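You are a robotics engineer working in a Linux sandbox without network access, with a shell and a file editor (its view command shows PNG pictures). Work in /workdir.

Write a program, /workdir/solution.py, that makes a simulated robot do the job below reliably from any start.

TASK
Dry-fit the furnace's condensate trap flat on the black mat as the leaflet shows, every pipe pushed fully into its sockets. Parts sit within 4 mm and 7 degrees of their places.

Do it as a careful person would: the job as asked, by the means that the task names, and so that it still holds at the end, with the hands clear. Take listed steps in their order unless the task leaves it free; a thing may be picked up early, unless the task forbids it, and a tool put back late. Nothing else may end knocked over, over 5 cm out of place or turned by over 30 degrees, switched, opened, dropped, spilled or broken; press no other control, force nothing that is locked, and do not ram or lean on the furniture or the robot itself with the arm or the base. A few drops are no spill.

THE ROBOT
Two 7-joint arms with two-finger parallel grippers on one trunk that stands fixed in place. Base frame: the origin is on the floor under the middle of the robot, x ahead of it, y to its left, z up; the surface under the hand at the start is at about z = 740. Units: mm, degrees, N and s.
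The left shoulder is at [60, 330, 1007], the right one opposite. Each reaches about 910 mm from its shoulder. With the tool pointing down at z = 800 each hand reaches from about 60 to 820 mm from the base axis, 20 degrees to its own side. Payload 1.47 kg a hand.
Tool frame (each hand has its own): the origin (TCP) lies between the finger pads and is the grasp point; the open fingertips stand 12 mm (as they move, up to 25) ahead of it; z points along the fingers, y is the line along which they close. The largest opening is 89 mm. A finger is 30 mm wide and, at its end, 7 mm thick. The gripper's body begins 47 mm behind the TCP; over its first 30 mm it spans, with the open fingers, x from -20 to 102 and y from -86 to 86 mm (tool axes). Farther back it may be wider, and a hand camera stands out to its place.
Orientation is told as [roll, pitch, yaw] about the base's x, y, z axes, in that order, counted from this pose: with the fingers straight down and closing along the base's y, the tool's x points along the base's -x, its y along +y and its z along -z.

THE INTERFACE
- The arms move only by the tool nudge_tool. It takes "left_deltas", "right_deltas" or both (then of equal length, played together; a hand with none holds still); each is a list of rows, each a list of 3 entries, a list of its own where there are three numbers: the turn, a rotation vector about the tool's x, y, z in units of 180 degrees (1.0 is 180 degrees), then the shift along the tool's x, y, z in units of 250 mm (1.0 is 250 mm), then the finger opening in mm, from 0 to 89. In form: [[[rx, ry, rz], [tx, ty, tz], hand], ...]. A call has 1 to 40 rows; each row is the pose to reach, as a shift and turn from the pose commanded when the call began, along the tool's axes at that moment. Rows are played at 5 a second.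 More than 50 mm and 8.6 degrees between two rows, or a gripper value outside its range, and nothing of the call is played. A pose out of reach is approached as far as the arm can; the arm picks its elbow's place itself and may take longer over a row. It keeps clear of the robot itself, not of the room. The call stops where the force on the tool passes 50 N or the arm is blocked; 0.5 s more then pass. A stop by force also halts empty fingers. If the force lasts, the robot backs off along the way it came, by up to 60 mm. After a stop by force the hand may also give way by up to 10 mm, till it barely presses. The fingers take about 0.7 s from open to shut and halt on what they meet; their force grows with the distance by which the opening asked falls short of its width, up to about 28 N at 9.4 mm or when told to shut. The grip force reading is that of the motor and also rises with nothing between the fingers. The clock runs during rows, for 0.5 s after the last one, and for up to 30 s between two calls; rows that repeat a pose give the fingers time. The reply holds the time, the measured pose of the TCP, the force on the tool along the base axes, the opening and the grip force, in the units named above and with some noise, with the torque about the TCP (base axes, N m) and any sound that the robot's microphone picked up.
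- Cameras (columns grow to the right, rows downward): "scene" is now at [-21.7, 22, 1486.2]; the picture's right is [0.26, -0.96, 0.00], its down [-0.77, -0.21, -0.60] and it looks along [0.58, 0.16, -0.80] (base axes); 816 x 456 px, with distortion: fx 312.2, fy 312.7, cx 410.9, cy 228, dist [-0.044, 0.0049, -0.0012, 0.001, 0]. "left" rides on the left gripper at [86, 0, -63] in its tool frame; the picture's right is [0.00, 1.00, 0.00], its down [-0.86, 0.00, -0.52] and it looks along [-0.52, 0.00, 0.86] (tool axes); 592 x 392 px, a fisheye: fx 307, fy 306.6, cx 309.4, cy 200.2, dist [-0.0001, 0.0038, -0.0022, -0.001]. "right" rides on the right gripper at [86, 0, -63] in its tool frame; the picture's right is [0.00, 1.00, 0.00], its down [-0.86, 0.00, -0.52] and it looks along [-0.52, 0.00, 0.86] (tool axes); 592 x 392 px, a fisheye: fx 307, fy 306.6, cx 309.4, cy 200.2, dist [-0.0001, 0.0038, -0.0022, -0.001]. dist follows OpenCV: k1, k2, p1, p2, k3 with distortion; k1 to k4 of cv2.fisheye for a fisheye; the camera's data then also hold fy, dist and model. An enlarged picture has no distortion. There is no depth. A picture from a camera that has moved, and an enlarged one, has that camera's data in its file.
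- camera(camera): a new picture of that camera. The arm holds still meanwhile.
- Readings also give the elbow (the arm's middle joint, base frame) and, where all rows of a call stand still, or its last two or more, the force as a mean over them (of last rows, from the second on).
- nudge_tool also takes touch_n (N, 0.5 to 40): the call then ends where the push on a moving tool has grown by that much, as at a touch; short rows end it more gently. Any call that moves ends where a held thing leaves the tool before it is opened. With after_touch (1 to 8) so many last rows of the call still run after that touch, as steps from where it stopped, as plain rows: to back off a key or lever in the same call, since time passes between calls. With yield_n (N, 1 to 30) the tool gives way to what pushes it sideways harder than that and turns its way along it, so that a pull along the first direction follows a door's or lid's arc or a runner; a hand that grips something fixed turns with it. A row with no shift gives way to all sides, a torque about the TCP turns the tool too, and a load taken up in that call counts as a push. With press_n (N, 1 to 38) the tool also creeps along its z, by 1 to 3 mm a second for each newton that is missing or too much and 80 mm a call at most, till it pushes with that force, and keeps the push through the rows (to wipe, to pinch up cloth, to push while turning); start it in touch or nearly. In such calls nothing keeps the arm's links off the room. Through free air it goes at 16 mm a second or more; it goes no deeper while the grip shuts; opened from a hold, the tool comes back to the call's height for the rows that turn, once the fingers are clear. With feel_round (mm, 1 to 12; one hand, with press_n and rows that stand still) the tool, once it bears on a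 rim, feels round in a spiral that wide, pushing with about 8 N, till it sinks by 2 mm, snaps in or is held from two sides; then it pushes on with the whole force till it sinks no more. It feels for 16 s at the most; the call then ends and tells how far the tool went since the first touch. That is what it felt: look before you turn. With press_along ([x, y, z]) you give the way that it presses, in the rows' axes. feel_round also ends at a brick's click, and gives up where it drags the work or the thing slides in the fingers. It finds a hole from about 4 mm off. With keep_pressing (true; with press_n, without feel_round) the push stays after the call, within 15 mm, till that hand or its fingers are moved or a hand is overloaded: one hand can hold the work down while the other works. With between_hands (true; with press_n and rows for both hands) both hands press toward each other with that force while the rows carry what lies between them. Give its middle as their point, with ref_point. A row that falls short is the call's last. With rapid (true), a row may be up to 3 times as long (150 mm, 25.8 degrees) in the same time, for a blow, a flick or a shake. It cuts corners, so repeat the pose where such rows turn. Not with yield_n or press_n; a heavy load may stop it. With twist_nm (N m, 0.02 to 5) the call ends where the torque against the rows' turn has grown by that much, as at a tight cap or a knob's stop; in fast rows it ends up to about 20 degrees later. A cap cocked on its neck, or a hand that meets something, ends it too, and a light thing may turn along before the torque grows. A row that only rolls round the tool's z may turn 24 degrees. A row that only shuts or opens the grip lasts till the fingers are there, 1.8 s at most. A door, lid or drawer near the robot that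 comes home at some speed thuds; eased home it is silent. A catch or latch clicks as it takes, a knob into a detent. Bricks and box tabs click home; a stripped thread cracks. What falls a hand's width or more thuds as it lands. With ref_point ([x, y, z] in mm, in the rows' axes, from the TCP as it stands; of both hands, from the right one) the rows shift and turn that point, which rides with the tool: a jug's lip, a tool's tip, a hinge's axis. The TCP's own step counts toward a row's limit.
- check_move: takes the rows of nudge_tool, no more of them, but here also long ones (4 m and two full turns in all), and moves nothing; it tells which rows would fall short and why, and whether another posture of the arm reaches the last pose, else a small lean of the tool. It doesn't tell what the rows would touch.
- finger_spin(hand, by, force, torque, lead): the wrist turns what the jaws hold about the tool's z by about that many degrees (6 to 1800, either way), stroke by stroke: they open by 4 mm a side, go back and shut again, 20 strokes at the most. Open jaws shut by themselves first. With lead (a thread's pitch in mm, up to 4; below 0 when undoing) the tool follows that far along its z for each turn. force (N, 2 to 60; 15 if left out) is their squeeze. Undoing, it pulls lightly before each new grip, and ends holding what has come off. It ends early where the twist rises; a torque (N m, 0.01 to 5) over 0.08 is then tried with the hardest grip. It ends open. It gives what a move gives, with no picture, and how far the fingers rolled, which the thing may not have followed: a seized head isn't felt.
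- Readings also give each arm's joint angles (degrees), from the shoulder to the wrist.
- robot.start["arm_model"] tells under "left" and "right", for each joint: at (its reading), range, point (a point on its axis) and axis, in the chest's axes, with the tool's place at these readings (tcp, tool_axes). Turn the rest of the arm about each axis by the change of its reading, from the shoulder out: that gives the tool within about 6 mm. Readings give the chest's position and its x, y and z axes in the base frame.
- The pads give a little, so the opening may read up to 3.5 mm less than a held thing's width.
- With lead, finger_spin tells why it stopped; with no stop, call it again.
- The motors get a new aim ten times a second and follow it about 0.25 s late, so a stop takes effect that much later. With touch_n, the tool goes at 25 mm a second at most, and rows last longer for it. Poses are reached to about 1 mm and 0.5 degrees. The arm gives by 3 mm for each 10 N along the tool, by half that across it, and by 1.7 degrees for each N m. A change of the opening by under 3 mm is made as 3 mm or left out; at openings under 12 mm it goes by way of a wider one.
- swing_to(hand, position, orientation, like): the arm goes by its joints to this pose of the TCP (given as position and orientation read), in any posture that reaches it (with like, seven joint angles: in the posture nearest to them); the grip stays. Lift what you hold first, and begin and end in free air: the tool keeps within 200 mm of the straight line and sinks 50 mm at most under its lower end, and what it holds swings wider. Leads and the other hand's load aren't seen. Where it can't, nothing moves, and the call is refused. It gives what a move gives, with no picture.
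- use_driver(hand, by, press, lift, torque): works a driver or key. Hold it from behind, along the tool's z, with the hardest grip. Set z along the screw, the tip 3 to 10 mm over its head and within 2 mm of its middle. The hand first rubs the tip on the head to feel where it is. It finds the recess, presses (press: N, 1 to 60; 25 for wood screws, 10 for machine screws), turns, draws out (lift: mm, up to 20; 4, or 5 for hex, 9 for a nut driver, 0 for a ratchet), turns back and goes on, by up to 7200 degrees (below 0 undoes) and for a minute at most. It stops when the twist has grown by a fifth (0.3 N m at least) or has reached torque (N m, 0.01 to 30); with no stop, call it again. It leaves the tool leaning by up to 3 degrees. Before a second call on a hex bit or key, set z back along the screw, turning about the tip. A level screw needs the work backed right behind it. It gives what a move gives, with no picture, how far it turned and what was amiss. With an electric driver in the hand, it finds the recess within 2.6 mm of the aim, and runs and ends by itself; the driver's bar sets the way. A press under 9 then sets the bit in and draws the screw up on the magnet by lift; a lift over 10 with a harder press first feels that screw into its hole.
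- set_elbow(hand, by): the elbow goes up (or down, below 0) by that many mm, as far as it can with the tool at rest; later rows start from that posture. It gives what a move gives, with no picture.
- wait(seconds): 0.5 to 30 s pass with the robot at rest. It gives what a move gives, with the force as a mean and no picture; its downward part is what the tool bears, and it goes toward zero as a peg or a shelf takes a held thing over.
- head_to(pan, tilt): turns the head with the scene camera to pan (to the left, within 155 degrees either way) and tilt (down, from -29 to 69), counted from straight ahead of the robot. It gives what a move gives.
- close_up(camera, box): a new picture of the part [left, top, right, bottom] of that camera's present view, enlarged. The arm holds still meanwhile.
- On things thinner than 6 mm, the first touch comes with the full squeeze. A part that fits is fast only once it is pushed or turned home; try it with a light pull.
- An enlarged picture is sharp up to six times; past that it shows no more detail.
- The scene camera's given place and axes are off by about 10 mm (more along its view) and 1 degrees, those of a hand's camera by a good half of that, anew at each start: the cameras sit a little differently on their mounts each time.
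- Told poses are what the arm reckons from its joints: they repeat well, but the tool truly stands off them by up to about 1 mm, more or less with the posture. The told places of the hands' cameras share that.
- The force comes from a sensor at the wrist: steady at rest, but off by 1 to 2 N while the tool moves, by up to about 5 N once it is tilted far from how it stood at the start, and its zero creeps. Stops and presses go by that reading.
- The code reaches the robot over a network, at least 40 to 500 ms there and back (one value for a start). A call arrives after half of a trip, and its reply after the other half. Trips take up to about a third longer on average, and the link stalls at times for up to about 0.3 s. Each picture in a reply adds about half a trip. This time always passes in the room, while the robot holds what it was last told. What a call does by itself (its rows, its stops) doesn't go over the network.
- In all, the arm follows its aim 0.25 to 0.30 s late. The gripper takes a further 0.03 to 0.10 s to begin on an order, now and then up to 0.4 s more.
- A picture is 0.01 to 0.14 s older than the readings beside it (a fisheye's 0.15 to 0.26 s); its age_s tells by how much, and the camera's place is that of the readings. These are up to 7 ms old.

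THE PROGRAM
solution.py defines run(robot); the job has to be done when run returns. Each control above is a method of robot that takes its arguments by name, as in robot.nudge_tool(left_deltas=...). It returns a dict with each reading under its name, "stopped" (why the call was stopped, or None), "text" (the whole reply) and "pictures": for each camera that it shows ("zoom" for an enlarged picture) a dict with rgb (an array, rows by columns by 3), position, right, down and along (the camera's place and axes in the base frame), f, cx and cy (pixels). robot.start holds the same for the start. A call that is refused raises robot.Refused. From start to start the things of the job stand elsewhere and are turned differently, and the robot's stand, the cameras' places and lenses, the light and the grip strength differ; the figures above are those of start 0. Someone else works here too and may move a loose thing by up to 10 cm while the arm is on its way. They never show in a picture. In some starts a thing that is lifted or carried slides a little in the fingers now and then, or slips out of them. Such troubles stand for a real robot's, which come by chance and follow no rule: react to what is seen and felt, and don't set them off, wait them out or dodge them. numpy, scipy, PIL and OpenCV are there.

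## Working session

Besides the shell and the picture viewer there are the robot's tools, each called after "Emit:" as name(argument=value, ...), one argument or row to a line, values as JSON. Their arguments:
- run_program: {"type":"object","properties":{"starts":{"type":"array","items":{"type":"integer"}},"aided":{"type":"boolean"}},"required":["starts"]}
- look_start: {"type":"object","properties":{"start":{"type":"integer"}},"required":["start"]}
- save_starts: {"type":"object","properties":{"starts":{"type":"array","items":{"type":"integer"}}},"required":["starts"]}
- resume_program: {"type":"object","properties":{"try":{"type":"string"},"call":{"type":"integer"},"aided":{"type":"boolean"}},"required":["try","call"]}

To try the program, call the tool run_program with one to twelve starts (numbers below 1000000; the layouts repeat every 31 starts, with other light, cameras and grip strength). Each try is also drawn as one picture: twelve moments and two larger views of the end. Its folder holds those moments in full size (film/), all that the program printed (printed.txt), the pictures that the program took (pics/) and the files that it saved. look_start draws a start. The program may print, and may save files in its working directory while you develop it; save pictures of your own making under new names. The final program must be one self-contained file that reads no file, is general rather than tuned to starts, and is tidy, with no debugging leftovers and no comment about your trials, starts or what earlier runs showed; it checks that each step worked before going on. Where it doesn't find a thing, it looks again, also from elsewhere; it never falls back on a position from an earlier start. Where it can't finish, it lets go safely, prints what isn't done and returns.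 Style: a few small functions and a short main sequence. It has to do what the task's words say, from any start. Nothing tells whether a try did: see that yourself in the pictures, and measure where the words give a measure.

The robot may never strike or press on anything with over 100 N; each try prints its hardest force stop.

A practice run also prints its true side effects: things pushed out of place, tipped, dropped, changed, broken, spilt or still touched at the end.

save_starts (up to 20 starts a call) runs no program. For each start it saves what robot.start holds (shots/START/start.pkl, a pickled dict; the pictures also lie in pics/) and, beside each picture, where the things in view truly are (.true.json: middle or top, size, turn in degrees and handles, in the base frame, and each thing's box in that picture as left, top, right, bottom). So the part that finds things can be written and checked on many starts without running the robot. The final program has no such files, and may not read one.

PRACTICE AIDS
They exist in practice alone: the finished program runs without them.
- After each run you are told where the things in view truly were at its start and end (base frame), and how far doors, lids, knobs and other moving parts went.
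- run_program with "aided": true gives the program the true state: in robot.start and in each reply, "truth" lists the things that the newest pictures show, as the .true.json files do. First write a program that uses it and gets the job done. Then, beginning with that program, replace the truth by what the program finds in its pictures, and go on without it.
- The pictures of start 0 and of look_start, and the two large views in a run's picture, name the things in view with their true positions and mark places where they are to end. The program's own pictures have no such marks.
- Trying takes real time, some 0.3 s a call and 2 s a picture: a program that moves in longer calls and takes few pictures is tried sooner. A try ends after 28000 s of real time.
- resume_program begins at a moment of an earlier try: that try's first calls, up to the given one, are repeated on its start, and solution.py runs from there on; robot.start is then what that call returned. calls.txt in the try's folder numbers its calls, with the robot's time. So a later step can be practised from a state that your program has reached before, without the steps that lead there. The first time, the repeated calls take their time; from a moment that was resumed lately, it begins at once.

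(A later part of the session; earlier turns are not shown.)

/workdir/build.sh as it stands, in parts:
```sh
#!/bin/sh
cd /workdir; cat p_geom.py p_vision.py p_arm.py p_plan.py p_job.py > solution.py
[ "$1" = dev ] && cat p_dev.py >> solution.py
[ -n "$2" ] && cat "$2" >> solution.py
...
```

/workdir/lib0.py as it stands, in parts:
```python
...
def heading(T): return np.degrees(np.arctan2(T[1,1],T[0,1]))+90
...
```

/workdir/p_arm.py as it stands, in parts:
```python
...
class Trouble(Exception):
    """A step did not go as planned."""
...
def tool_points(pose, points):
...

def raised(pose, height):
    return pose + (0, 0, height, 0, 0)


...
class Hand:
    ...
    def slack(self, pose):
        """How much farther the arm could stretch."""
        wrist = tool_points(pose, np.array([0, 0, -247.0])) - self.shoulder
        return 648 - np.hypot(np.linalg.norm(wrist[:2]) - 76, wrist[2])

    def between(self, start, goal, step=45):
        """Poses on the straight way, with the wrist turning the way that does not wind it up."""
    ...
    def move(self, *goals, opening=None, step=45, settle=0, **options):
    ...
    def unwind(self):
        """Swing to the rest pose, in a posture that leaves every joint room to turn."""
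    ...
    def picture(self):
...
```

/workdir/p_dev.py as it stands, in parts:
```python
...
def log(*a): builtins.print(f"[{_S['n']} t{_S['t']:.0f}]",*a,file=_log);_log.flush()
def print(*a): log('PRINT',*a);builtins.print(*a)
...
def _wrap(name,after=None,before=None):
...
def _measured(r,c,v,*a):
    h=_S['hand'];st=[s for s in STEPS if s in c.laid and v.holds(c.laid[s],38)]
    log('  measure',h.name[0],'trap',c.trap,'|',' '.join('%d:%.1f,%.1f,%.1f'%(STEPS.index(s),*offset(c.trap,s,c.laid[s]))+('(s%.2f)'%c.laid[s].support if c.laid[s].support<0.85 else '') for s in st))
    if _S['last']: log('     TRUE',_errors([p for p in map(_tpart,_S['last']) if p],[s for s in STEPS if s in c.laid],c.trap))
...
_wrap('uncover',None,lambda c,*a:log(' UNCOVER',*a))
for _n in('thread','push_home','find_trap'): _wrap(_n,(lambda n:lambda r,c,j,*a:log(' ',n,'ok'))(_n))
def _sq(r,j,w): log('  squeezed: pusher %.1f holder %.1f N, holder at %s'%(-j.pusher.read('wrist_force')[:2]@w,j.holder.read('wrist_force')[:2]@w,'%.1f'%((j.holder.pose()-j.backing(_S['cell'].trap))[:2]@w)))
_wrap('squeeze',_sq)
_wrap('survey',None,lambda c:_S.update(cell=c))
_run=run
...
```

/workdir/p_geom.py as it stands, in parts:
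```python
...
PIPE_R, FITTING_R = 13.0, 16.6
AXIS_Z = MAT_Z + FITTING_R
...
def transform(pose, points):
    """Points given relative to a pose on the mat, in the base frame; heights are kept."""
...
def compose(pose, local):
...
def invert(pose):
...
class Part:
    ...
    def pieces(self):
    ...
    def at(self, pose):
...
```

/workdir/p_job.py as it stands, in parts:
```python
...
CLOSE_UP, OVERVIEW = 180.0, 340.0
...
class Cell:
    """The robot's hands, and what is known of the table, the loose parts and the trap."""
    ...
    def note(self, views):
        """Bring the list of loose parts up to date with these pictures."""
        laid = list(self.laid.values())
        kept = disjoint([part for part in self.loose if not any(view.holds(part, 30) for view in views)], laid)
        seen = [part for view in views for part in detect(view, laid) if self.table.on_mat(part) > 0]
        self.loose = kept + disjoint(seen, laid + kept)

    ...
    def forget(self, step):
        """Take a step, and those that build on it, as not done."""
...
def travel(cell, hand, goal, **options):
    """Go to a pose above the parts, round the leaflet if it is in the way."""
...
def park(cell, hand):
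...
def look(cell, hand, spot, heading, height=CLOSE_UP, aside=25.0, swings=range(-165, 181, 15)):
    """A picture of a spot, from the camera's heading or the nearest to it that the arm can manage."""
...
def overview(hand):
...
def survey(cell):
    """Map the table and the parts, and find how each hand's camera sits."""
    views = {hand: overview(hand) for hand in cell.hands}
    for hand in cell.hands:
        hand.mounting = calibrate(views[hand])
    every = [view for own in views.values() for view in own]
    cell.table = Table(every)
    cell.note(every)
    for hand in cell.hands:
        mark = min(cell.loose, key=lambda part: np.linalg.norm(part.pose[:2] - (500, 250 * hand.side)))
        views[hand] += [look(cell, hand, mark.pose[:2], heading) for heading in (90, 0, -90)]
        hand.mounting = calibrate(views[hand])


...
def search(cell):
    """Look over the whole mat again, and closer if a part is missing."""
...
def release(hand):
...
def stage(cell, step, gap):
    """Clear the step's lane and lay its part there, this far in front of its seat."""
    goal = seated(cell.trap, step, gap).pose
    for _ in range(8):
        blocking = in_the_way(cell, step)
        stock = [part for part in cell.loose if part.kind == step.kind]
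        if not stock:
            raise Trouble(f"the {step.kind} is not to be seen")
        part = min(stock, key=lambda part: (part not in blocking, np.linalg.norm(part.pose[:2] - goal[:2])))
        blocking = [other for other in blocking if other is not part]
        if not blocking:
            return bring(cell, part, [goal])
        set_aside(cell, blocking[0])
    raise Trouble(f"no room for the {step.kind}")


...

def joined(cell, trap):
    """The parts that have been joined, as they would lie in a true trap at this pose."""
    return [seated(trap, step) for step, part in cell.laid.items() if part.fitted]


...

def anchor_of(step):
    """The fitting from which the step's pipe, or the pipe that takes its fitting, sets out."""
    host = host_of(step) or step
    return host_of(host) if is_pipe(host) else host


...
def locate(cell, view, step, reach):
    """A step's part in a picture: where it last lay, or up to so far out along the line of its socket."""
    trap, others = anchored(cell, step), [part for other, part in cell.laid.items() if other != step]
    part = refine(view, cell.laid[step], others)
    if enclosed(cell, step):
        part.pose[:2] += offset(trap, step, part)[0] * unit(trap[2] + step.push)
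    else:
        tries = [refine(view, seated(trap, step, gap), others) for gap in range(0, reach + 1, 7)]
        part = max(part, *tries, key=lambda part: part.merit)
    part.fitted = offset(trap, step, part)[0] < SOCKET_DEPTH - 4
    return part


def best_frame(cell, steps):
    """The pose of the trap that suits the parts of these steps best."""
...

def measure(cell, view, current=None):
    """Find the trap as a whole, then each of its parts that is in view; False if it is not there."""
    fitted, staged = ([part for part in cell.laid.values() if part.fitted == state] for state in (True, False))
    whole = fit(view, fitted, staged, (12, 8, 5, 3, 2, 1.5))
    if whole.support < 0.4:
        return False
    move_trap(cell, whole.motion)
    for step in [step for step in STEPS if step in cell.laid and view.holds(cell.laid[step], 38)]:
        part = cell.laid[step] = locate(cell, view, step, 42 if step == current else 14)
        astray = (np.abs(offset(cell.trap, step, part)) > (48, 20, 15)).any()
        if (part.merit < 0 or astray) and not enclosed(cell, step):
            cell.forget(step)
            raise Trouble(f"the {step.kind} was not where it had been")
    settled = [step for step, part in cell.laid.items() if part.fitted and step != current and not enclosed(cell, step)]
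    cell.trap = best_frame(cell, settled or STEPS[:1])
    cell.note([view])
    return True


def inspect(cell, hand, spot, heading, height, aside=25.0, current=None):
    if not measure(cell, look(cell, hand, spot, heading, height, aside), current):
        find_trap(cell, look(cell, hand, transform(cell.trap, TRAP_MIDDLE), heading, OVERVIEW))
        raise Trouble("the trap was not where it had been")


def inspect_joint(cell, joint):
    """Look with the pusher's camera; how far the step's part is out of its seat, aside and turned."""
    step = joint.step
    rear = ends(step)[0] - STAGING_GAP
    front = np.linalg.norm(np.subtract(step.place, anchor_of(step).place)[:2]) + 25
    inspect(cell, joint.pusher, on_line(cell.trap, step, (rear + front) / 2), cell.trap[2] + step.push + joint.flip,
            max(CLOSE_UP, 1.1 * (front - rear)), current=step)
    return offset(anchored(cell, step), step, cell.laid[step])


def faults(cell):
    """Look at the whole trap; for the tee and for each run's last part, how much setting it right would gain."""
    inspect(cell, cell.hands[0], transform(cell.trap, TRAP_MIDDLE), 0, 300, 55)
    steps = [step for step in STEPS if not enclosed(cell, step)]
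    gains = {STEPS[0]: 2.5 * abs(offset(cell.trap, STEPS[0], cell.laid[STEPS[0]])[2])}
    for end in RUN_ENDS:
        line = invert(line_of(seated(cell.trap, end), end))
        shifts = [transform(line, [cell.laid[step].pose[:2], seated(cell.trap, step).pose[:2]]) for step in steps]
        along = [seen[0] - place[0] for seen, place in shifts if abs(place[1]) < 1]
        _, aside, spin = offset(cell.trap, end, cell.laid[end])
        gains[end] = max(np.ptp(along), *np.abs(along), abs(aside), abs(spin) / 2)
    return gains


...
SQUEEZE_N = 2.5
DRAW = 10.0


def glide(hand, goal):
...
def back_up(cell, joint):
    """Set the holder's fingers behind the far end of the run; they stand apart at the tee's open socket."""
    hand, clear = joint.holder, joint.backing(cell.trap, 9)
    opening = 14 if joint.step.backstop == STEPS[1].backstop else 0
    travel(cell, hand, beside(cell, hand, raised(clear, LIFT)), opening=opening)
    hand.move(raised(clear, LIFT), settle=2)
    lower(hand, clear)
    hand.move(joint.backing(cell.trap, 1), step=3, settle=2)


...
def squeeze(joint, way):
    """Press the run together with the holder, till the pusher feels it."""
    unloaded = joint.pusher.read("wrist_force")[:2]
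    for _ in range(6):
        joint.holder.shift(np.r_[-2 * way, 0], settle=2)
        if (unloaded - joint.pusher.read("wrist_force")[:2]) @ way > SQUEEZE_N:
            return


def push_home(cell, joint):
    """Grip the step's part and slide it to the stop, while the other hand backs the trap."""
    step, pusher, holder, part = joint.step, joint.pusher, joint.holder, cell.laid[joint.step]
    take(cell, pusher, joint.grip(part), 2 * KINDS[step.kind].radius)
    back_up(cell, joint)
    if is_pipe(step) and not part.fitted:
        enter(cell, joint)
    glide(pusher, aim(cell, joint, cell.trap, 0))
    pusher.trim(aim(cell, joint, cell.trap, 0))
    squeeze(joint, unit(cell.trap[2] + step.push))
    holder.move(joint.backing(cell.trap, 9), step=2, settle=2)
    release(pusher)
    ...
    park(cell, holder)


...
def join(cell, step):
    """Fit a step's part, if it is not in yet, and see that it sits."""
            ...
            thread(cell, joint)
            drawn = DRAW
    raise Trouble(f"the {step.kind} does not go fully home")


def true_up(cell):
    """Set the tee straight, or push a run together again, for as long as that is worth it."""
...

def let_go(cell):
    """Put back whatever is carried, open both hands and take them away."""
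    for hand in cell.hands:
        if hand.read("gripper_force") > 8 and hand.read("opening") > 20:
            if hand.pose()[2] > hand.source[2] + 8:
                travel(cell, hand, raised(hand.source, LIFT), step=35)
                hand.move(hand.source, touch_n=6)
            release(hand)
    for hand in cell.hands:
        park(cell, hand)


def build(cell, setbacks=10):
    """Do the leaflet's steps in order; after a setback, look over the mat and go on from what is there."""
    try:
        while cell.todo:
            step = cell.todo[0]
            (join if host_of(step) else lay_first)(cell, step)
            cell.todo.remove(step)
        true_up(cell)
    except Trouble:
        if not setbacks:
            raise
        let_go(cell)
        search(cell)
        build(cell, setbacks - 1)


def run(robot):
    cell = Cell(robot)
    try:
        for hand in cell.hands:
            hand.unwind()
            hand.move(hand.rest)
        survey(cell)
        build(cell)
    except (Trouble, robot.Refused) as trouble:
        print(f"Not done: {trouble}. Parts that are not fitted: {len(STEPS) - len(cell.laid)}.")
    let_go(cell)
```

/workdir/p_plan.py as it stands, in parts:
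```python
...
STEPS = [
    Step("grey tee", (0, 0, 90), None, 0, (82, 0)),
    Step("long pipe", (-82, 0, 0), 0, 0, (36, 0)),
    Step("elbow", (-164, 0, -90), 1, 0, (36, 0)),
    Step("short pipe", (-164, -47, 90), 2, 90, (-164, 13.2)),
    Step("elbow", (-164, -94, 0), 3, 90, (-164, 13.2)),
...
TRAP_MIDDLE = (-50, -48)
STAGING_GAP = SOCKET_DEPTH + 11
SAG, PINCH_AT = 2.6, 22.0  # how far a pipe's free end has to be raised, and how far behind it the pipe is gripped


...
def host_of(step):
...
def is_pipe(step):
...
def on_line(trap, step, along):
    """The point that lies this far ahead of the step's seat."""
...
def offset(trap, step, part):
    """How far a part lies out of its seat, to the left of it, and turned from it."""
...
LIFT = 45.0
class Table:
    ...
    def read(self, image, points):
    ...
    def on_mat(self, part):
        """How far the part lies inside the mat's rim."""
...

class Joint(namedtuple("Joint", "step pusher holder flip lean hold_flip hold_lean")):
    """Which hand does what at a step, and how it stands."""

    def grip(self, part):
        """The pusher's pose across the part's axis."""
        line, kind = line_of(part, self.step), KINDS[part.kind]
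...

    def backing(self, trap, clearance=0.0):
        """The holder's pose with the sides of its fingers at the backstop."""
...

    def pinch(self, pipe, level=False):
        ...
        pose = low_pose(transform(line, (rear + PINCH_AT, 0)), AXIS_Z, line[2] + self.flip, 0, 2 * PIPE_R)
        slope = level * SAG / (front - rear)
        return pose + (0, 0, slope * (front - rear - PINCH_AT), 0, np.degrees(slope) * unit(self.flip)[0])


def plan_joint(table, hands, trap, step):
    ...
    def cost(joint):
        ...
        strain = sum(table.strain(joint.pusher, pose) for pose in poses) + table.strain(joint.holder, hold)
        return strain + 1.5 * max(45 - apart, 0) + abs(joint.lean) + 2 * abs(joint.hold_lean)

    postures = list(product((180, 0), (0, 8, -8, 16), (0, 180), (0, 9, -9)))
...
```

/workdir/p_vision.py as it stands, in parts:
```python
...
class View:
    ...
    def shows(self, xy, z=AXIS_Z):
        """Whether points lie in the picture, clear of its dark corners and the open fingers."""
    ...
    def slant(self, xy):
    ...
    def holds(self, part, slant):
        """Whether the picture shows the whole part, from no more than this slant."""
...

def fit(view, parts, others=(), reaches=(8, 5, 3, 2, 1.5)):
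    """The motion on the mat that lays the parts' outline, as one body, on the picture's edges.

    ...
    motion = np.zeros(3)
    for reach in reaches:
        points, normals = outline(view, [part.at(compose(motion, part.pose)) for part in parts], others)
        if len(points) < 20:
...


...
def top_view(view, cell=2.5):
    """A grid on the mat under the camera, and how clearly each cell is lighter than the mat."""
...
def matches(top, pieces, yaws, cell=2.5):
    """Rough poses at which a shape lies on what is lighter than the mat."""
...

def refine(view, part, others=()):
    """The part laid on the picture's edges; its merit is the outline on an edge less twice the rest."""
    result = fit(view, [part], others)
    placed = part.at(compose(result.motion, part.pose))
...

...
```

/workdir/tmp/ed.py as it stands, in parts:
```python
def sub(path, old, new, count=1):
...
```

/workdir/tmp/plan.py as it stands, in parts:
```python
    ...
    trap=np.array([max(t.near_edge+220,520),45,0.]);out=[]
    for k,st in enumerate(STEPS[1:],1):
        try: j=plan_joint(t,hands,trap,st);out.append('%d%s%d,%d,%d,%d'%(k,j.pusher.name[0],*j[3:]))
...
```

```bash
cd /workdir && python3 - <<'E'
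import sys;sys.path.insert(0,'tmp')
from ed import *
# ---- planning
sub('p_plan.py','''SAG, PINCH_AT = 2.6, 22.0  # how far a pipe's free end has to be raised, and how far behind it the pipe is gripped
''','''PLAY = 0.042  # the slope at which a pipe hangs in its socket, unless its end rests on the mat
PINCH_AT = 22.0  # how far behind its free end a pipe is gripped to tip it level
''')
sub('p_plan.py','slope = level * SAG / (front - rear)','slope = level * min(PLAY, (FITTING_R - PIPE_R) / (front - rear))')
sub('p_plan.py','''class Joint(namedtuple''','''def from_arm(hand, pose, point):
    """How far a point lies from the line of an arm, seen from above."""
    line = np.linspace(hand.shoulder, wrist(pose), 60)
    return np.linalg.norm((line - point)[:, :2], axis=1).min()


class Joint(namedtuple''')
sub('p_plan.py','''        return strain + 1.5 * max(45 - apart, 0) + abs(joint.lean) + 2 * abs(joint.hold_lean)
''','''        passing = min(from_arm(joint.pusher, grip, wrist(hold)), from_arm(joint.holder, hold, wrist(grip)))
        crowding = 1.5 * max(45 - apart, 0) + 3 * max(110 - passing, 0)
        return strain + crowding + abs(joint.lean) + 2 * abs(joint.hold_lean)
''')
sub('p_arm.py','''def raised(pose''','''def wrist(pose):
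    return tool_points(pose, np.array([0, 0, -247.0]))


def raised(pose''')
sub('p_arm.py','''        wrist = tool_points(pose, np.array([0, 0, -247.0])) - self.shoulder
        return 648 - np.hypot(np.linalg.norm(wrist[:2]) - 76, wrist[2])''','''        arm = wrist(pose) - self.shoulder
        return 648 - np.hypot(np.linalg.norm(arm[:2]) - 76, arm[2])''')
# ---- vision
sub('p_vision.py','def fit(view, parts, others=(), reaches=(8, 5, 3, 2, 1.5)):','def fit(view, parts, others=(), wide=False):')
sub('p_vision.py','    for reach in reaches:\n','    for reach in (12,) * wide + (8, 5, 3, 2, 1.5):\n')
sub('p_vision.py','def refine(view, part, others=()):','def refine(view, part, others=(), wide=False):')
sub('p_vision.py','result = fit(view, [part], others)','result = fit(view, [part], others, wide)')
# ---- job
sub('p_job.py','if self.table.on_mat(part) > 0]','if self.table.on_mat(part) > 4]')
sub('p_job.py','key=lambda part: (part not in blocking, np.linalg.norm(part.pose[:2] - goal[:2])))',
 'key=lambda part: (part.support < 0.8, part not in blocking,\n                                            np.linalg.norm(part.pose[:2] - goal[:2])))')
between('p_job.py','def joined(cell, trap):','def anchor_of(step):','''def trap_motion(cell, view):
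    """How the joined parts have moved as a whole: a little, or else to anywhere in the picture."""
    joined, staged = ([part for part in cell.laid.values() if part.fitted == state] for state in (True, False))
    near = fit(view, joined, staged, wide=True)
    if near.support > 0.3:
        return near.motion
    shape = [transform(invert(cell.trap), piece) for part in joined for piece in part.pieces()]
    for pose in matches(top_view(view), shape, np.arange(0, 360, 6)) if len(joined) > 1 else ():
        rough = compose(pose, invert(cell.trap))
        far = fit(view, [part.at(compose(rough, part.pose)) for part in joined], wide=True)
        if far.support > 0.7:
            return compose(far.motion, rough)
    return np.zeros(3)


def built_on(cell, step):
    return any(host_of(other) == step for other in cell.laid)


def enclosed(cell, step):
    """Whether the step's part is a pipe that has a fitting at its other end too."""
    return is_pipe(step) and built_on(cell, step)


''')
sub('p_job.py','part = refine(view, cell.laid[step], others)\n','part = refine(view, cell.laid[step], others, wide=not is_pipe(step))\n')
between('p_job.py','def measure(cell, view, current=None):','def inspect_joint(','''def measure(cell, view, current=None):
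    """Find the trap as a whole, then each of its parts that is in view."""
    motion = trap_motion(cell, view)
    cell.trap = compose(motion, cell.trap)
    cell.laid = {step: cell.laid[step].at(compose(motion, cell.laid[step].pose)) for step in STEPS if step in cell.laid}
    for step, last in list(cell.laid.items()):
        if view.slant(last.pose[:2]) < 38 and view.shows(last.pose[:2]):
            part = locate(cell, view, step, 42 if step == current else 14)
            if part.support > 0.5 and (np.abs(offset(cell.trap, step, part)) < (48, 25, 15)).all():
                cell.laid[step] = part
            elif view.holds(last, 38) and not built_on(cell, step):
                cell.forget(step)
                raise Trouble(f"the {step.kind} was not where it had been")
    settled = [step for step, part in cell.laid.items() if part.fitted and step != current and not enclosed(cell, step)]
    cell.trap = best_frame(cell, settled or STEPS[:1])
    cell.note([view])


def inspect_trap(cell, hand, heading, current=None):
    measure(cell, look(cell, hand, transform(cell.trap, TRAP_MIDDLE), heading, OVERVIEW), current)


''')
between('p_job.py','    inspect(cell, joint.pusher, on_line','    return offset(anchored','''    middle, height = on_line(cell.trap, step, (rear + front) / 2), max(CLOSE_UP, 1.15 * (front - rear))
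    measure(cell, look(cell, joint.pusher, middle, joint.heading(cell.trap), height), step)
''')
sub('p_plan.py','''    def grip(self, part):
        """The pusher's pose across''','''    def heading(self, trap):
        return trap[2] + self.step.push + self.flip

    def grip(self, part):
        """The pusher's pose across''')
sub('p_job.py','    inspect(cell, cell.hands[0], transform(cell.trap, TRAP_MIDDLE), 0, 300, 55)\n','    inspect_trap(cell, cell.hands[0], 0)\n')
sub('p_job.py','joint.holder, joint.backing(cell.trap, 9)','joint.holder, joint.backing(cell.trap, BACK_OFF)')
sub('p_job.py','hand.move(joint.backing(cell.trap, 1), step=3, settle=2)','hand.move(joint.backing(cell.trap, 2), step=3, settle=2)')
sub('p_job.py','holder.move(joint.backing(cell.trap, 9), step=2, settle=2)','holder.move(joint.backing(cell.trap, BACK_OFF), step=3, settle=2)')
sub('p_job.py','DRAW = 10.0\n','DRAW = 10.0\nBACK_OFF = 14.0\n')
sub('p_job.py','    for _ in range(6):\n        joint.holder.shift','    for _ in range(8):\n        joint.holder.shift')
sub('p_job.py','''            drawn = DRAW
''','''            drawn = DRAW
        inspect_trap(cell, joint.pusher, joint.heading(cell.trap), step)
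''')
between('p_job.py','def let_go(cell):',None,'''def let_go(cell):
    """Put back whatever is carried, open both hands and take them away."""
    for hand in cell.hands:
        if hand.read("gripper_force") > 8 and hand.read("opening") > 20 and hand.pose()[2] > hand.source[2] + 8:
            travel(cell, hand, raised(hand.source, LIFT), step=35)
            hand.move(hand.source, touch_n=6)
        if 0 < hand.opening < 89:
            release(hand)
    for hand in cell.hands:
        park(cell, hand)


def build(cell):
    """Do the steps that are left, in the leaflet's order."""
    while cell.todo:
        step = cell.todo[0]
        (join if host_of(step) else lay_first)(cell, step)
        cell.todo.remove(step)
    true_up(cell)


def run(robot):
    cell = Cell(robot)
    for _ in range(15):
        try:
            if cell.table:
                let_go(cell)
                search(cell)
            else:
                survey(cell)
            build(cell)
            break
        except (Trouble, robot.Refused) as trouble:
            setback = str(trouble)
    else:
        print(f"Not done: {setback}. Still to fit: {', '.join(step.kind for step in cell.todo) or 'nothing'}.")
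    with suppress(Trouble, robot.Refused):
        let_go(cell)
''')
sub('p_job.py','''    views = {hand: overview(hand) for hand in cell.hands}
''','''    for hand in cell.hands:
        hand.unwind()
        hand.move(hand.rest)
    views = {hand: overview(hand) for hand in cell.hands}
''')
sub('p_dev.py',"for _n in('thread','push_home','find_trap')","for _n in('thread','push_home')")
sub('p_dev.py',"v.holds(c.laid[s],38)]","v.slant(c.laid[s].pose[:2])<38 and v.shows(c.laid[s].pose[:2])]")
sub('p_dev.py',"log('  measure',h.name[0],","log('  measure',h.name[0],'H%.0f'%(v.eye[2]-AXIS_Z),")
sub('p_dev.py',"_wrap('survey',None,","_wrap('build');_wrap('let_go')\n_wrap('survey',None,")
E
./build.sh dev; cat tmp/x1.py; sed -i 's/for k,st in enumerate(STEPS\[1:\],1)/for k,st in enumerate(STEPS)/' tmp/plan.py; OMP_NUM_THREADS=1 python3 tmp/plan.py 023_start1 023_start3 023_start2 023_start7 023_start12
```

```text
1468 solution.py
def run(robot):
    robot=_Spy(robot)
    cell=Cell(robot);L,R=cell.hands;L.opening=14;R.opening=0
    def see(tag):
        for cam in('left','scene'):
            T=robot.camera(camera=cam)['truth']
            s=' '.join('%s%s/%s'%(t['name'].split()[0][:2],[int(c) for c in t['centre']],t['tilt']) for t in T if np.hypot(t['centre'][0]-540,t['centre'][1]-20)<130 and t['name'][0] in 'sgw')
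            if cam=='left' or tag in('start','end'): builtins.print(tag,cam[0],L.pose(),L.read('wrist_force'),s)
    see('start')
    P=lambda x:np.array([x,41.9+(636.1-x)*0.03,771.3,-1.7,0])
    L.move(P(636.1),settle=2);see('lift')
    for x in(631,626,622,618,614,609.4):
        L.move(P(x),step=1.5,settle=1);see('x%d'%x)
    for k in range(2): R.shift(np.array([2.,0,0]));see('squeeze')
    R.shift(np.array([-12.,0,0]));see('back')
    release(L);see('release')
    robot.wait(seconds=20);see('end')
023_start1 327.5 0:FAIL 1l180,16,0,-9 2l180,16,180,0 3r180,16,0,9 4r180,16,0,9 5l180,16,0,9 6l180,0,0,0 7r180,16,0,9 8l0,0,0,0 9l180,16,0,9 10r0,0,0,0 11l180,16,0,9 12r0,8,0,0 13r180,16,0,9
023_start3 430.0 0r180,16,0,-9 1r180,16,0,0 2r180,16,0,0 3r180,16,0,9 4r180,16,0,9 5l180,16,0,9 6l180,-8,0,9 7r180,16,0,9 8r180,0,0,9 9l180,16,0,9 10l180,-8,0,9 11l180,16,0,9 12l180,-8,0,9 13r180,16,0,9
023_start2 330.0 0l180,16,0,0 1l180,16,0,0 2l180,8,0,0 3r180,16,0,9 4r180,16,0,9 5l180,16,0,9 6l180,0,0,0 7r180,16,0,9 8l180,0,0,0 9l180,16,0,9 10l180,0,0,0 11l180,16,0,9 12l180,0,0,0 13r180,16,0,9
023_start7 427.5 0r180,16,0,-9 1r180,16,0,0 2r180,16,0,0 3r180,16,0,9 4r180,16,0,9 5l180,16,0,9 6l180,-8,0,9 7r180,16,0,9 8r180,0,0,9 9l180,16,0,9 10l180,-8,0,9 11l180,16,0,9 12l180,-8,0,9 13r180,16,0,9
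023_start12 425.0 0r180,16,0,-9 1r180,16,0,0 2r180,16,0,0 3r180,16,0,9 4r180,16,0,9 5l180,16,0,9 6l180,-8,0,9 7r180,16,0,9 8r180,0,0,9 9l180,16,0,9 10l180,-8,0,9 11l180,16,0,9 12l180,-8,0,9 13r180,16,0,9
```

```bash
cd /workdir && ls && cat build.sh && wc -l p_*.py
```

```text
__pycache__
build.sh
exp.py
lib0.py
old
p_arm.py
p_dev.py
p_geom.py
p_job.py
p_plan.py
p_vision.py
pics
runs
shots
solution.py
start0
tmp
#!/bin/sh
cd /workdir; cat p_geom.py p_vision.py p_arm.py p_plan.py p_job.py > solution.py
[ "$1" = dev ] && cat p_dev.py >> solution.py
[ -n "$2" ] && cat "$2" >> solution.py
python3 -m py_compile solution.py && wc -l solution.py
  142 p_arm.py
   98 p_dev.py
  141 p_geom.py
  585 p_job.py
  233 p_plan.py
  269 p_vision.py
 1468 total
```

```bash
cd /workdir && cat p_geom.py p_vision.py
```

```text
"""Dry-fit the condensate trap on the mat, in the order of the leaflet's steps.

Every part is first laid on the mat in front of its socket and measured there. One hand then
slides it in to the stop while the other backs the trap, and a picture tells whether it sits.
Lengths are in mm and angles in degrees. A pose on the mat is an array (x, y, yaw).
"""
from collections import namedtuple
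from contextlib import suppress
from dataclasses import dataclass
from itertools import islice, product

import cv2
import numpy as np
from scipy.ndimage import distance_transform_edt, gaussian_filter1d, map_coordinates
from scipy.optimize import least_squares
from scipy.spatial.transform import Rotation

MAT_Z = 740.0
PIPE_R, FITTING_R = 13.0, 16.6
AXIS_Z = MAT_Z + FITTING_R
SOCKET_DEPTH = 19.0


# ---------------------------------------------------------------- geometry

def wrap(angle):
    return (angle + 180) % 360 - 180


def unit(angle):
    return np.array([np.cos(np.radians(angle)), np.sin(np.radians(angle))])


def bearing(vector):
    return np.degrees(np.arctan2(vector[1], vector[0]))


def turn(axes, angles):
    return Rotation.from_euler(axes, angles, degrees=True).as_matrix()


def frame(position, axes=np.eye(3)):
    pose = np.eye(4)
    pose[:3, :3], pose[:3, 3] = axes, position
    return pose


def transform(pose, points):
    """Points given relative to a pose on the mat, in the base frame; heights are kept."""
    points = np.array(points, float)
    points[..., :2] = pose[:2] + points[..., :2] @ np.array([unit(pose[2]), unit(pose[2] + 90)])
    return points


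def compose(pose, local):
    return transform(pose, local) + (0, 0, pose[2])


def invert(pose):
    return compose(np.array([0, 0, -pose[2]]), (-pose[0], -pose[1], 0))


# ---------------------------------------------------------------- the parts

def ring(centre, direction, radius):
    angles = np.linspace(0, 2 * np.pi, 40, endpoint=False)
    across = np.outer(np.cos(angles), unit(direction + 90))
    return np.c_[np.array(centre) + radius * across, radius * np.sin(angles)]


def tube(direction, *stations):
    """A convex body of revolution, from (distance along its axis, radius) pairs."""
    return np.vstack([ring(at * unit(direction), direction, radius) for at, radius in stations])


def barrel(direction, start, end, radius=FITTING_R):
    return tube(direction, (start, radius), (end, radius))


# pieces: convex bodies about the axis; twin: the turn after which it looks the same;
# grips, for carrying: (x, y, direction in which the fingers close, width);
# handle: how far ahead of its origin the part is gripped while it is pushed home
Kind = namedtuple("Kind", "pieces radius colour twin grips handle")


def pipe(length, colour):
    spots = sorted({0, length / 2 - 20, 20 - length / 2}, key=abs)
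    return Kind([barrel(0, -length / 2, length / 2, PIPE_R)], PIPE_R, colour, 180,
                [(x, 0, 90, 26) for x in spots] + [(0, 0, 0, length)] * (length < 70), -12)


def tee(colour):
    return Kind([barrel(90, -36, 36), barrel(0, 0, 36)], FITTING_R, colour, 360,
                [(9.7, 0, 0, 52.6), (0, 0, 90, 72)], -36)


def elbow():
    bend = [ring(10 - 10 * unit(a), a + 90, 16) for a in range(0, 91, 15)]
    bend = np.vstack(bend + [ring((17, 0), 0, 16), ring((0, 17), 90, 16)])
    return Kind([bend, barrel(0, 17, 36), barrel(90, 17, 36)], FITTING_R, "white", 360,
                [(35, 0, 90, 33), (0, 35, 0, 33)], 35)


def end_fitting(pieces, colour):
    """A cap, adapter or barb: its mouth is at x = -12."""
    length = max(piece[:, 0].max() for piece in pieces) + 12
    return Kind(pieces, FITTING_R, colour, 360, [(0, 0, 90, 33), (length / 2 - 12, 0, 0, length)], 0)


KINDS = {
    "grey tee": tee("grey"),
    "white tee": tee("white"),
    "elbow": elbow(),
    "long pipe": pipe(130, "red"),
    "medium pipe": pipe(90, "blue"),
    "short pipe": pipe(60, "white"),
    "cap": end_fitting([tube(0, (-12, FITTING_R), (9.3, FITTING_R), (12, 13.5))], "white"),
    "adapter": end_fitting([barrel(0, -12, 15.5), barrel(0, 15, 33, 12.8)], "white"),
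    "barb": end_fitting([barrel(0, -12, 12), tube(0, (11, 8), (30, 8), (36, 7))], "orange"),
}


@dataclass(eq=False)
class Part:
    kind: str
    pose: np.ndarray
    fitted: bool = False
    support: float = 0.0
    merit: float = 0.0

    def height(self):
        return AXIS_Z if self.fitted else MAT_Z + KINDS[self.kind].radius

    def pieces(self):
        return [transform(self.pose, piece) + (0, 0, self.height())
                for piece in KINDS[self.kind].pieces]

    def at(self, pose):
        return Part(self.kind, np.array(pose, float), self.fitted)


# ---------------------------------------------------------------- seeing

class View:
    """A picture of a hand camera, with the camera's pose corrected by a mounting error."""

    def __init__(self, picture, mounting=np.zeros(6)):
        self.picture = picture
        self.rgb = cv2.GaussianBlur(picture["rgb"].astype(np.float32), (0, 0), 0.6)
        self.light = 0.5 * (self.rgb.max(axis=2) + self.rgb.mean(axis=2))
        self.mount(mounting)

    def mount(self, error):
        told = np.column_stack([self.picture[key] for key in ("right", "down", "along")])
        self.eye = self.picture["position"] + told @ error[:3]
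        self.axes = told @ Rotation.from_rotvec(error[3:], degrees=True).as_matrix()

    def pixels(self, xy, z):
        ray = (np.concatenate([xy, np.full_like(xy[..., :1], z)], -1) - self.eye) @ self.axes
        radial = np.hypot(ray[..., 0], ray[..., 1]) + 1e-9
        angle = np.arctan2(radial, ray[..., 2])
        scale = angle * np.polyval([*self.picture["dist"][3::-1], 1], angle ** 2) / radial
        return (self.picture["cx"] + self.picture["f"] * scale * ray[..., 0],
                self.picture["cy"] + self.picture["fy"] * scale * ray[..., 1])

    def sample(self, image, xy, z=AXIS_Z):
        col, row = self.pixels(xy, z)
        return cv2.remap(image, col.astype(np.float32), row.astype(np.float32), cv2.INTER_LINEAR)

    def shows(self, xy, z=AXIS_Z):
        """Whether points lie in the picture, clear of its dark corners and the open fingers."""
        col, row = self.pixels(xy, z)
        rows, cols = self.light.shape
        aside, below = np.abs(col - self.picture["cx"]), row - self.picture["cy"]
        fingers = (below > 45) & (aside > 92) & (aside < 135 + below) | (below > 150)
        return ((col > 3) & (col < cols - 4) & (row > 3) & (row < rows - 4)
                & (np.hypot(aside, below) < 300) & ~fingers)

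    def flatten(self, points, z=AXIS_Z):
        """Where the rays through the points meet the level z."""
        scale = (z - self.eye[2]) / (points[..., 2:] - self.eye[2])
        return self.eye[:2] + (points[..., :2] - self.eye[:2]) * scale

    def slant(self, xy):
        return np.degrees(np.arctan2(np.linalg.norm(xy - self.eye[:2], axis=-1), self.eye[2] - AXIS_Z))

    def holds(self, part, slant):
        """Whether the picture shows the whole part, from no more than this slant."""
        return self.slant(part.pose[:2]) < slant and self.shows(self.flatten(np.vstack(part.pieces()))).all()


def hull(view, piece):
    """The corners of a convex piece's outline, and the outward normal of each side."""
    flat = view.flatten(piece)
    order = cv2.convexHull(flat.astype(np.float32), returnPoints=False)[:, 0]
    corners = flat[order]
    sides = np.roll(corners, -1, 0) - corners
    lengths = np.linalg.norm(sides, axis=1) + 1e-9
    return corners, sides[:, ::-1] * (1, -1) / lengths[:, None], lengths


def outline(view, parts, others=()):
    """Points, 2 mm apart, and normals of the parts' joint outline where it shows against the mat."""
    own = [hull(view, piece) for part in parts for piece in part.pieces()]
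    hulls = own + [hull(view, piece) for part in others for piece in part.pieces()]
    points, normals, source = [], [], []
    for index, (corners, side_normals, lengths) in enumerate(own):
        ends = np.r_[0, np.cumsum(lengths)]
        along = np.arange(1, ends[-1], 2.0)
        closed = np.vstack([corners, corners[:1]])
        points.append(np.column_stack([np.interp(along, ends, axis) for axis in closed.T]))
        normals.append(side_normals[np.searchsorted(ends, along) - 1])
        source.append(np.full(len(along), index))
    points, normals, source = map(np.concatenate, (points, normals, source))
    probes = points + 1.5 * normals
    keep = view.shows(probes)
    for index, (corners, side_normals, _) in enumerate(hulls):
        outside = (probes @ side_normals.T - np.sum(corners * side_normals, 1)).max(axis=1) > 0
        keep &= outside | (source == index)
    return points[keep], normals[keep]


def edges(view, points, normals, reach):
    """The offset along each normal to the nearest clear drop in brightness, and its contrast."""
    offsets = np.arange(-reach - 1, reach + 1.01, 0.25)
    profile = view.sample(view.light, points[:, None] + offsets[:, None] * normals[:, None])
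    drop = -gaussian_filter1d(profile, 1.5, axis=1, order=1) * 4
    merit = np.sqrt(np.maximum(drop, 0)) * np.exp(-0.35 * (offsets / reach) ** 2)
    peaks = (drop[:, 1:-1] >= drop[:, :-2]) & (drop[:, 1:-1] > drop[:, 2:])
    best = 1 + np.argmax(merit[:, 1:-1] * peaks, axis=1)
    before, at, after = (drop[np.arange(len(best)), best + k] for k in (-1, 0, 1))
    shift = np.clip(0.5 * (before - after) / np.minimum(before - 2 * at + after, -1e-6), -0.5, 0.5)
    pixel = np.linalg.norm(np.r_[points.mean(0), AXIS_Z] - view.eye) / view.picture["f"]
    contrast = at * peaks.any(axis=1) * pixel / np.median(profile[:, -1] + 5)
    return offsets[best] + 0.25 * shift, contrast


Fit = namedtuple("Fit", "motion support length")


def fit(view, parts, others=(), wide=False):
    """The motion on the mat that lays the parts' outline, as one body, on the picture's edges.

    support is the share of the outline that then lies on an edge, length how much of it shows.
    """
    motion = np.zeros(3)
    for reach in (12,) * wide + (8, 5, 3, 2, 1.5):
        points, normals = outline(view, [part.at(compose(motion, part.pose)) for part in parts], others)
        if len(points) < 20:
            return Fit(motion, 0.0, 0.0)
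        offsets, contrast = edges(view, points, normals, reach)
        centre = points.mean(0)
        arm = points - centre
        design = np.c_[normals, (arm[:, 0] * normals[:, 1] - arm[:, 1] * normals[:, 0]) / 30, np.ones(len(arm))]
        step = np.zeros(4)
        for scale in (reach, reach / 2, reach / 4, reach / 4):
            weight = np.clip(contrast / 0.1, 0, 1) / (1 + ((offsets - design @ step) / scale) ** 2)
            step = np.linalg.solve(design.T * weight @ design + np.diag([0.2, 0.2, 0.2, 8]),
                                   design.T * weight @ offsets)
        about_centre = compose(np.r_[centre + step[:2], np.degrees(step[2] / 30)], np.r_[-centre, 0])
        motion = compose(about_centre, motion)
    on_edge = (np.abs(offsets - design @ step) < 1.0) & (contrast > 0.03)
    return Fit(motion, on_edge.mean(), 2.0 * len(points))


def colour_of(view, part):
    """The colour of a part's top at its middle, where the pipes have their bands."""
    def top(x, y):
        spots = transform(part.pose, [(x + dx, y + dy, 0) for dx in (-2, 0, 2) for dy in (-3, 0, 3)])
        spots[:, 2] = part.height() + KINDS[part.kind].radius
        return np.median(view.sample(view.rgb, view.flatten(spots)[None])[0], axis=0)

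    around = part.pose[:2] + np.array([r * unit(a) for r in (50, 65) for a in range(0, 360, 10)])
    mat = view.sample(view.rgb, around[None])[0][view.shows(around)]
    red, green, blue = top(*((4, 4) if part.kind == "elbow" else (0, 0))) / np.percentile(mat, 40, axis=0)
    if blue > 1.5 * red:
        return "blue"
    if red > 1.6 * blue:
        return "orange" if green > 1.3 * blue else "red"
    return "white" if green > 3.0 else "grey"


def footprint(pieces, origin, shape, cell):
    """The pieces seen from straight above, on a grid whose rows run along x."""
    image = np.zeros(shape, np.uint8)
    for piece in pieces:
        corners = np.round((piece[:, 1::-1] - origin[::-1]) / cell * 8).astype(np.int32)
        cv2.fillConvexPoly(image, cv2.convexHull(corners), 1, shift=3)
    return image


def grid(origin, shape, cell):
    return origin + cell * np.stack(np.indices(shape), -1)


def top_view(view, cell=2.5):
    """A grid on the mat under the camera, and how clearly each cell is lighter than the mat."""
    half = int(1.1 * (view.eye[2] - AXIS_Z) / cell)
    xy = grid(view.eye[:2] - half * cell, (2 * half, 2 * half), cell)
    shown = view.shows(xy)
    light = view.sample(view.light, xy)
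    level = np.percentile(light[shown], 30)
    mat = np.where(shown, np.minimum(light, 1.5 * level), level) * 100 / level
    mat = cv2.medianBlur(mat.astype(np.uint8), 45) * level / 100
    return xy, (np.clip((light / mat - 1.1) / 0.25, 0, 1) * shown).astype(np.float32)


def matches(top, pieces, yaws, cell=2.5):
    """Rough poses at which a shape lies on what is lighter than the mat."""
    xy, lighter = top
    half = int((np.linalg.norm(np.vstack(pieces)[:, :2], axis=1).max() + 12) / cell)
    scores = []
    for yaw in yaws:
        turned = [transform(np.array([0, 0, yaw]), piece) for piece in pieces]
        body = footprint(turned, np.full(2, -half * cell), (2 * half + 1,) * 2, cell)
        away = distance_transform_edt(1 - body) * cell
        border = (away > 2) & (away < 9)
        scores.append(cv2.filter2D(lighter, -1, body / body.sum() - border / border.sum()))
    best, which = np.max(scores, axis=0), np.argmax(scores, axis=0)
    peaks = np.argwhere((best > 0.36) & (best == cv2.dilate(best, np.ones((11, 11)))))
    return [np.r_[xy[row, col], yaws[which[row, col]]] for row, col in peaks]


def overlap(first, second):
    if np.linalg.norm(first.pose[:2] - second.pose[:2]) > 130:
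        return False
    origin = first.pose[:2] - 80
    one, other = (footprint(part.pieces(), origin, (80, 80), 2) for part in (first, second))
    return np.sum(one & other) * 4 > 160


def disjoint(parts, taken=()):
    """Those of the parts, best first, that lie neither on a better one nor on a taken one."""
    chosen = []
    for part in sorted(parts, key=lambda part: -part.merit):
        if not any(overlap(part, other) for other in [*taken, *chosen]):
            chosen.append(part)
    return chosen


def refine(view, part, others=(), wide=False):
    """The part laid on the picture's edges; its merit is the outline on an edge less twice the rest."""
    result = fit(view, [part], others, wide)
    placed = part.at(compose(result.motion, part.pose))
    placed.support, placed.merit = result.support, result.length * (3 * result.support - 2) + 30
    return placed


def detect(view, known=()):
    """The loose parts that a picture shows whole."""
    top, found = top_view(view), []
    for name, kind in KINDS.items():
        for pose in matches(top, kind.pieces, np.arange(0, kind.twin, 15)):
            if not view.holds(Part(name, pose), 39) or not disjoint([Part(name, pose)], known):
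                continue
            for flip in {"cap": (0, 45, 90, 135), "adapter": (0, 180)}.get(name, (0,)):
                part = refine(view, Part(name, pose + (0, 0, flip)), known)
                if part.support > 0.62 and view.holds(part, 37) and colour_of(view, part) == kind.colour:
                    found.append(part)
    return disjoint(found)


def strays(view, parts):
    """The middles of the light patches, about the size of a part, that none of these parts accounts for."""
    xy, lighter = top_view(view)
    outlines = [view.flatten(piece) for part in parts for piece in part.pieces()]
    known = cv2.dilate(footprint(outlines, xy[0, 0], lighter.shape, 2.5), np.ones((5, 5)))
    patches = cv2.morphologyEx(np.uint8((lighter > 0.5) & (known == 0)), cv2.MORPH_OPEN, np.ones((5, 5)))
    _, _, sizes, middles = cv2.connectedComponentsWithStats(patches)
    spots = xy[0, 0] + 2.5 * middles[(sizes[:, -1] > 60) & (sizes[:, -1] < 700), ::-1]
    return list(spots[view.slant(spots) < 35])


def faces_open_end(view, cap):
    """Whether the cap's end toward the camera is its mouth: a bore is lit below and dark above."""
    end = 12 * np.sign((view.eye[:2] - cap.pose[:2]) @ unit(cap.pose[2]))

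    def brightness(heights):
        spots = transform(cap.pose, [(end, y, AXIS_Z + z) for y in (-4, 0, 4) for z in heights])
        return np.median(view.sample(view.light, view.flatten(spots)[None]))

    return brightness((-10, -8, -6)) > brightness((2, 4, 6))


def calibrate(views):
    """The camera's mounting error that makes the views agree on where the parts are."""
    seen = [(view, part) for view in views for part in detect(view) if part.support > 0.85]
    rays = [(np.r_[part.pose[:2], part.height()] - view.eye) @ view.axes for view, part in seen]
    kinds = np.array([part.kind for _, part in seen])
    alike = np.triu(kinds[:, None] == kinds, 1)

    def offsets(error):
        for view in views:
            view.mount(error)
        spots = np.array([view.flatten(view.eye + view.axes @ ray, part.height())
                          for (view, part), ray in zip(seen, rays)]).reshape(-1, 2)
        return spots[:, None] - spots

    def misfit(error, pairs, scale):
        apart = offsets(error)[pairs].ravel()
        return np.r_[apart / (1 + (apart / scale) ** 2) ** 0.25, 0.6 * error / (5, 5, 8, 0.5, 0.5, 0.5)]

    error = np.zeros(6)
    for gate, scale in ((45, 3), (12, 1), (3, 0.7)):
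        pairs = alike & (np.linalg.norm(offsets(error), axis=2) < gate)
        error = least_squares(misfit, error, args=(pairs, scale)).x
    offsets(error)
    return error
```

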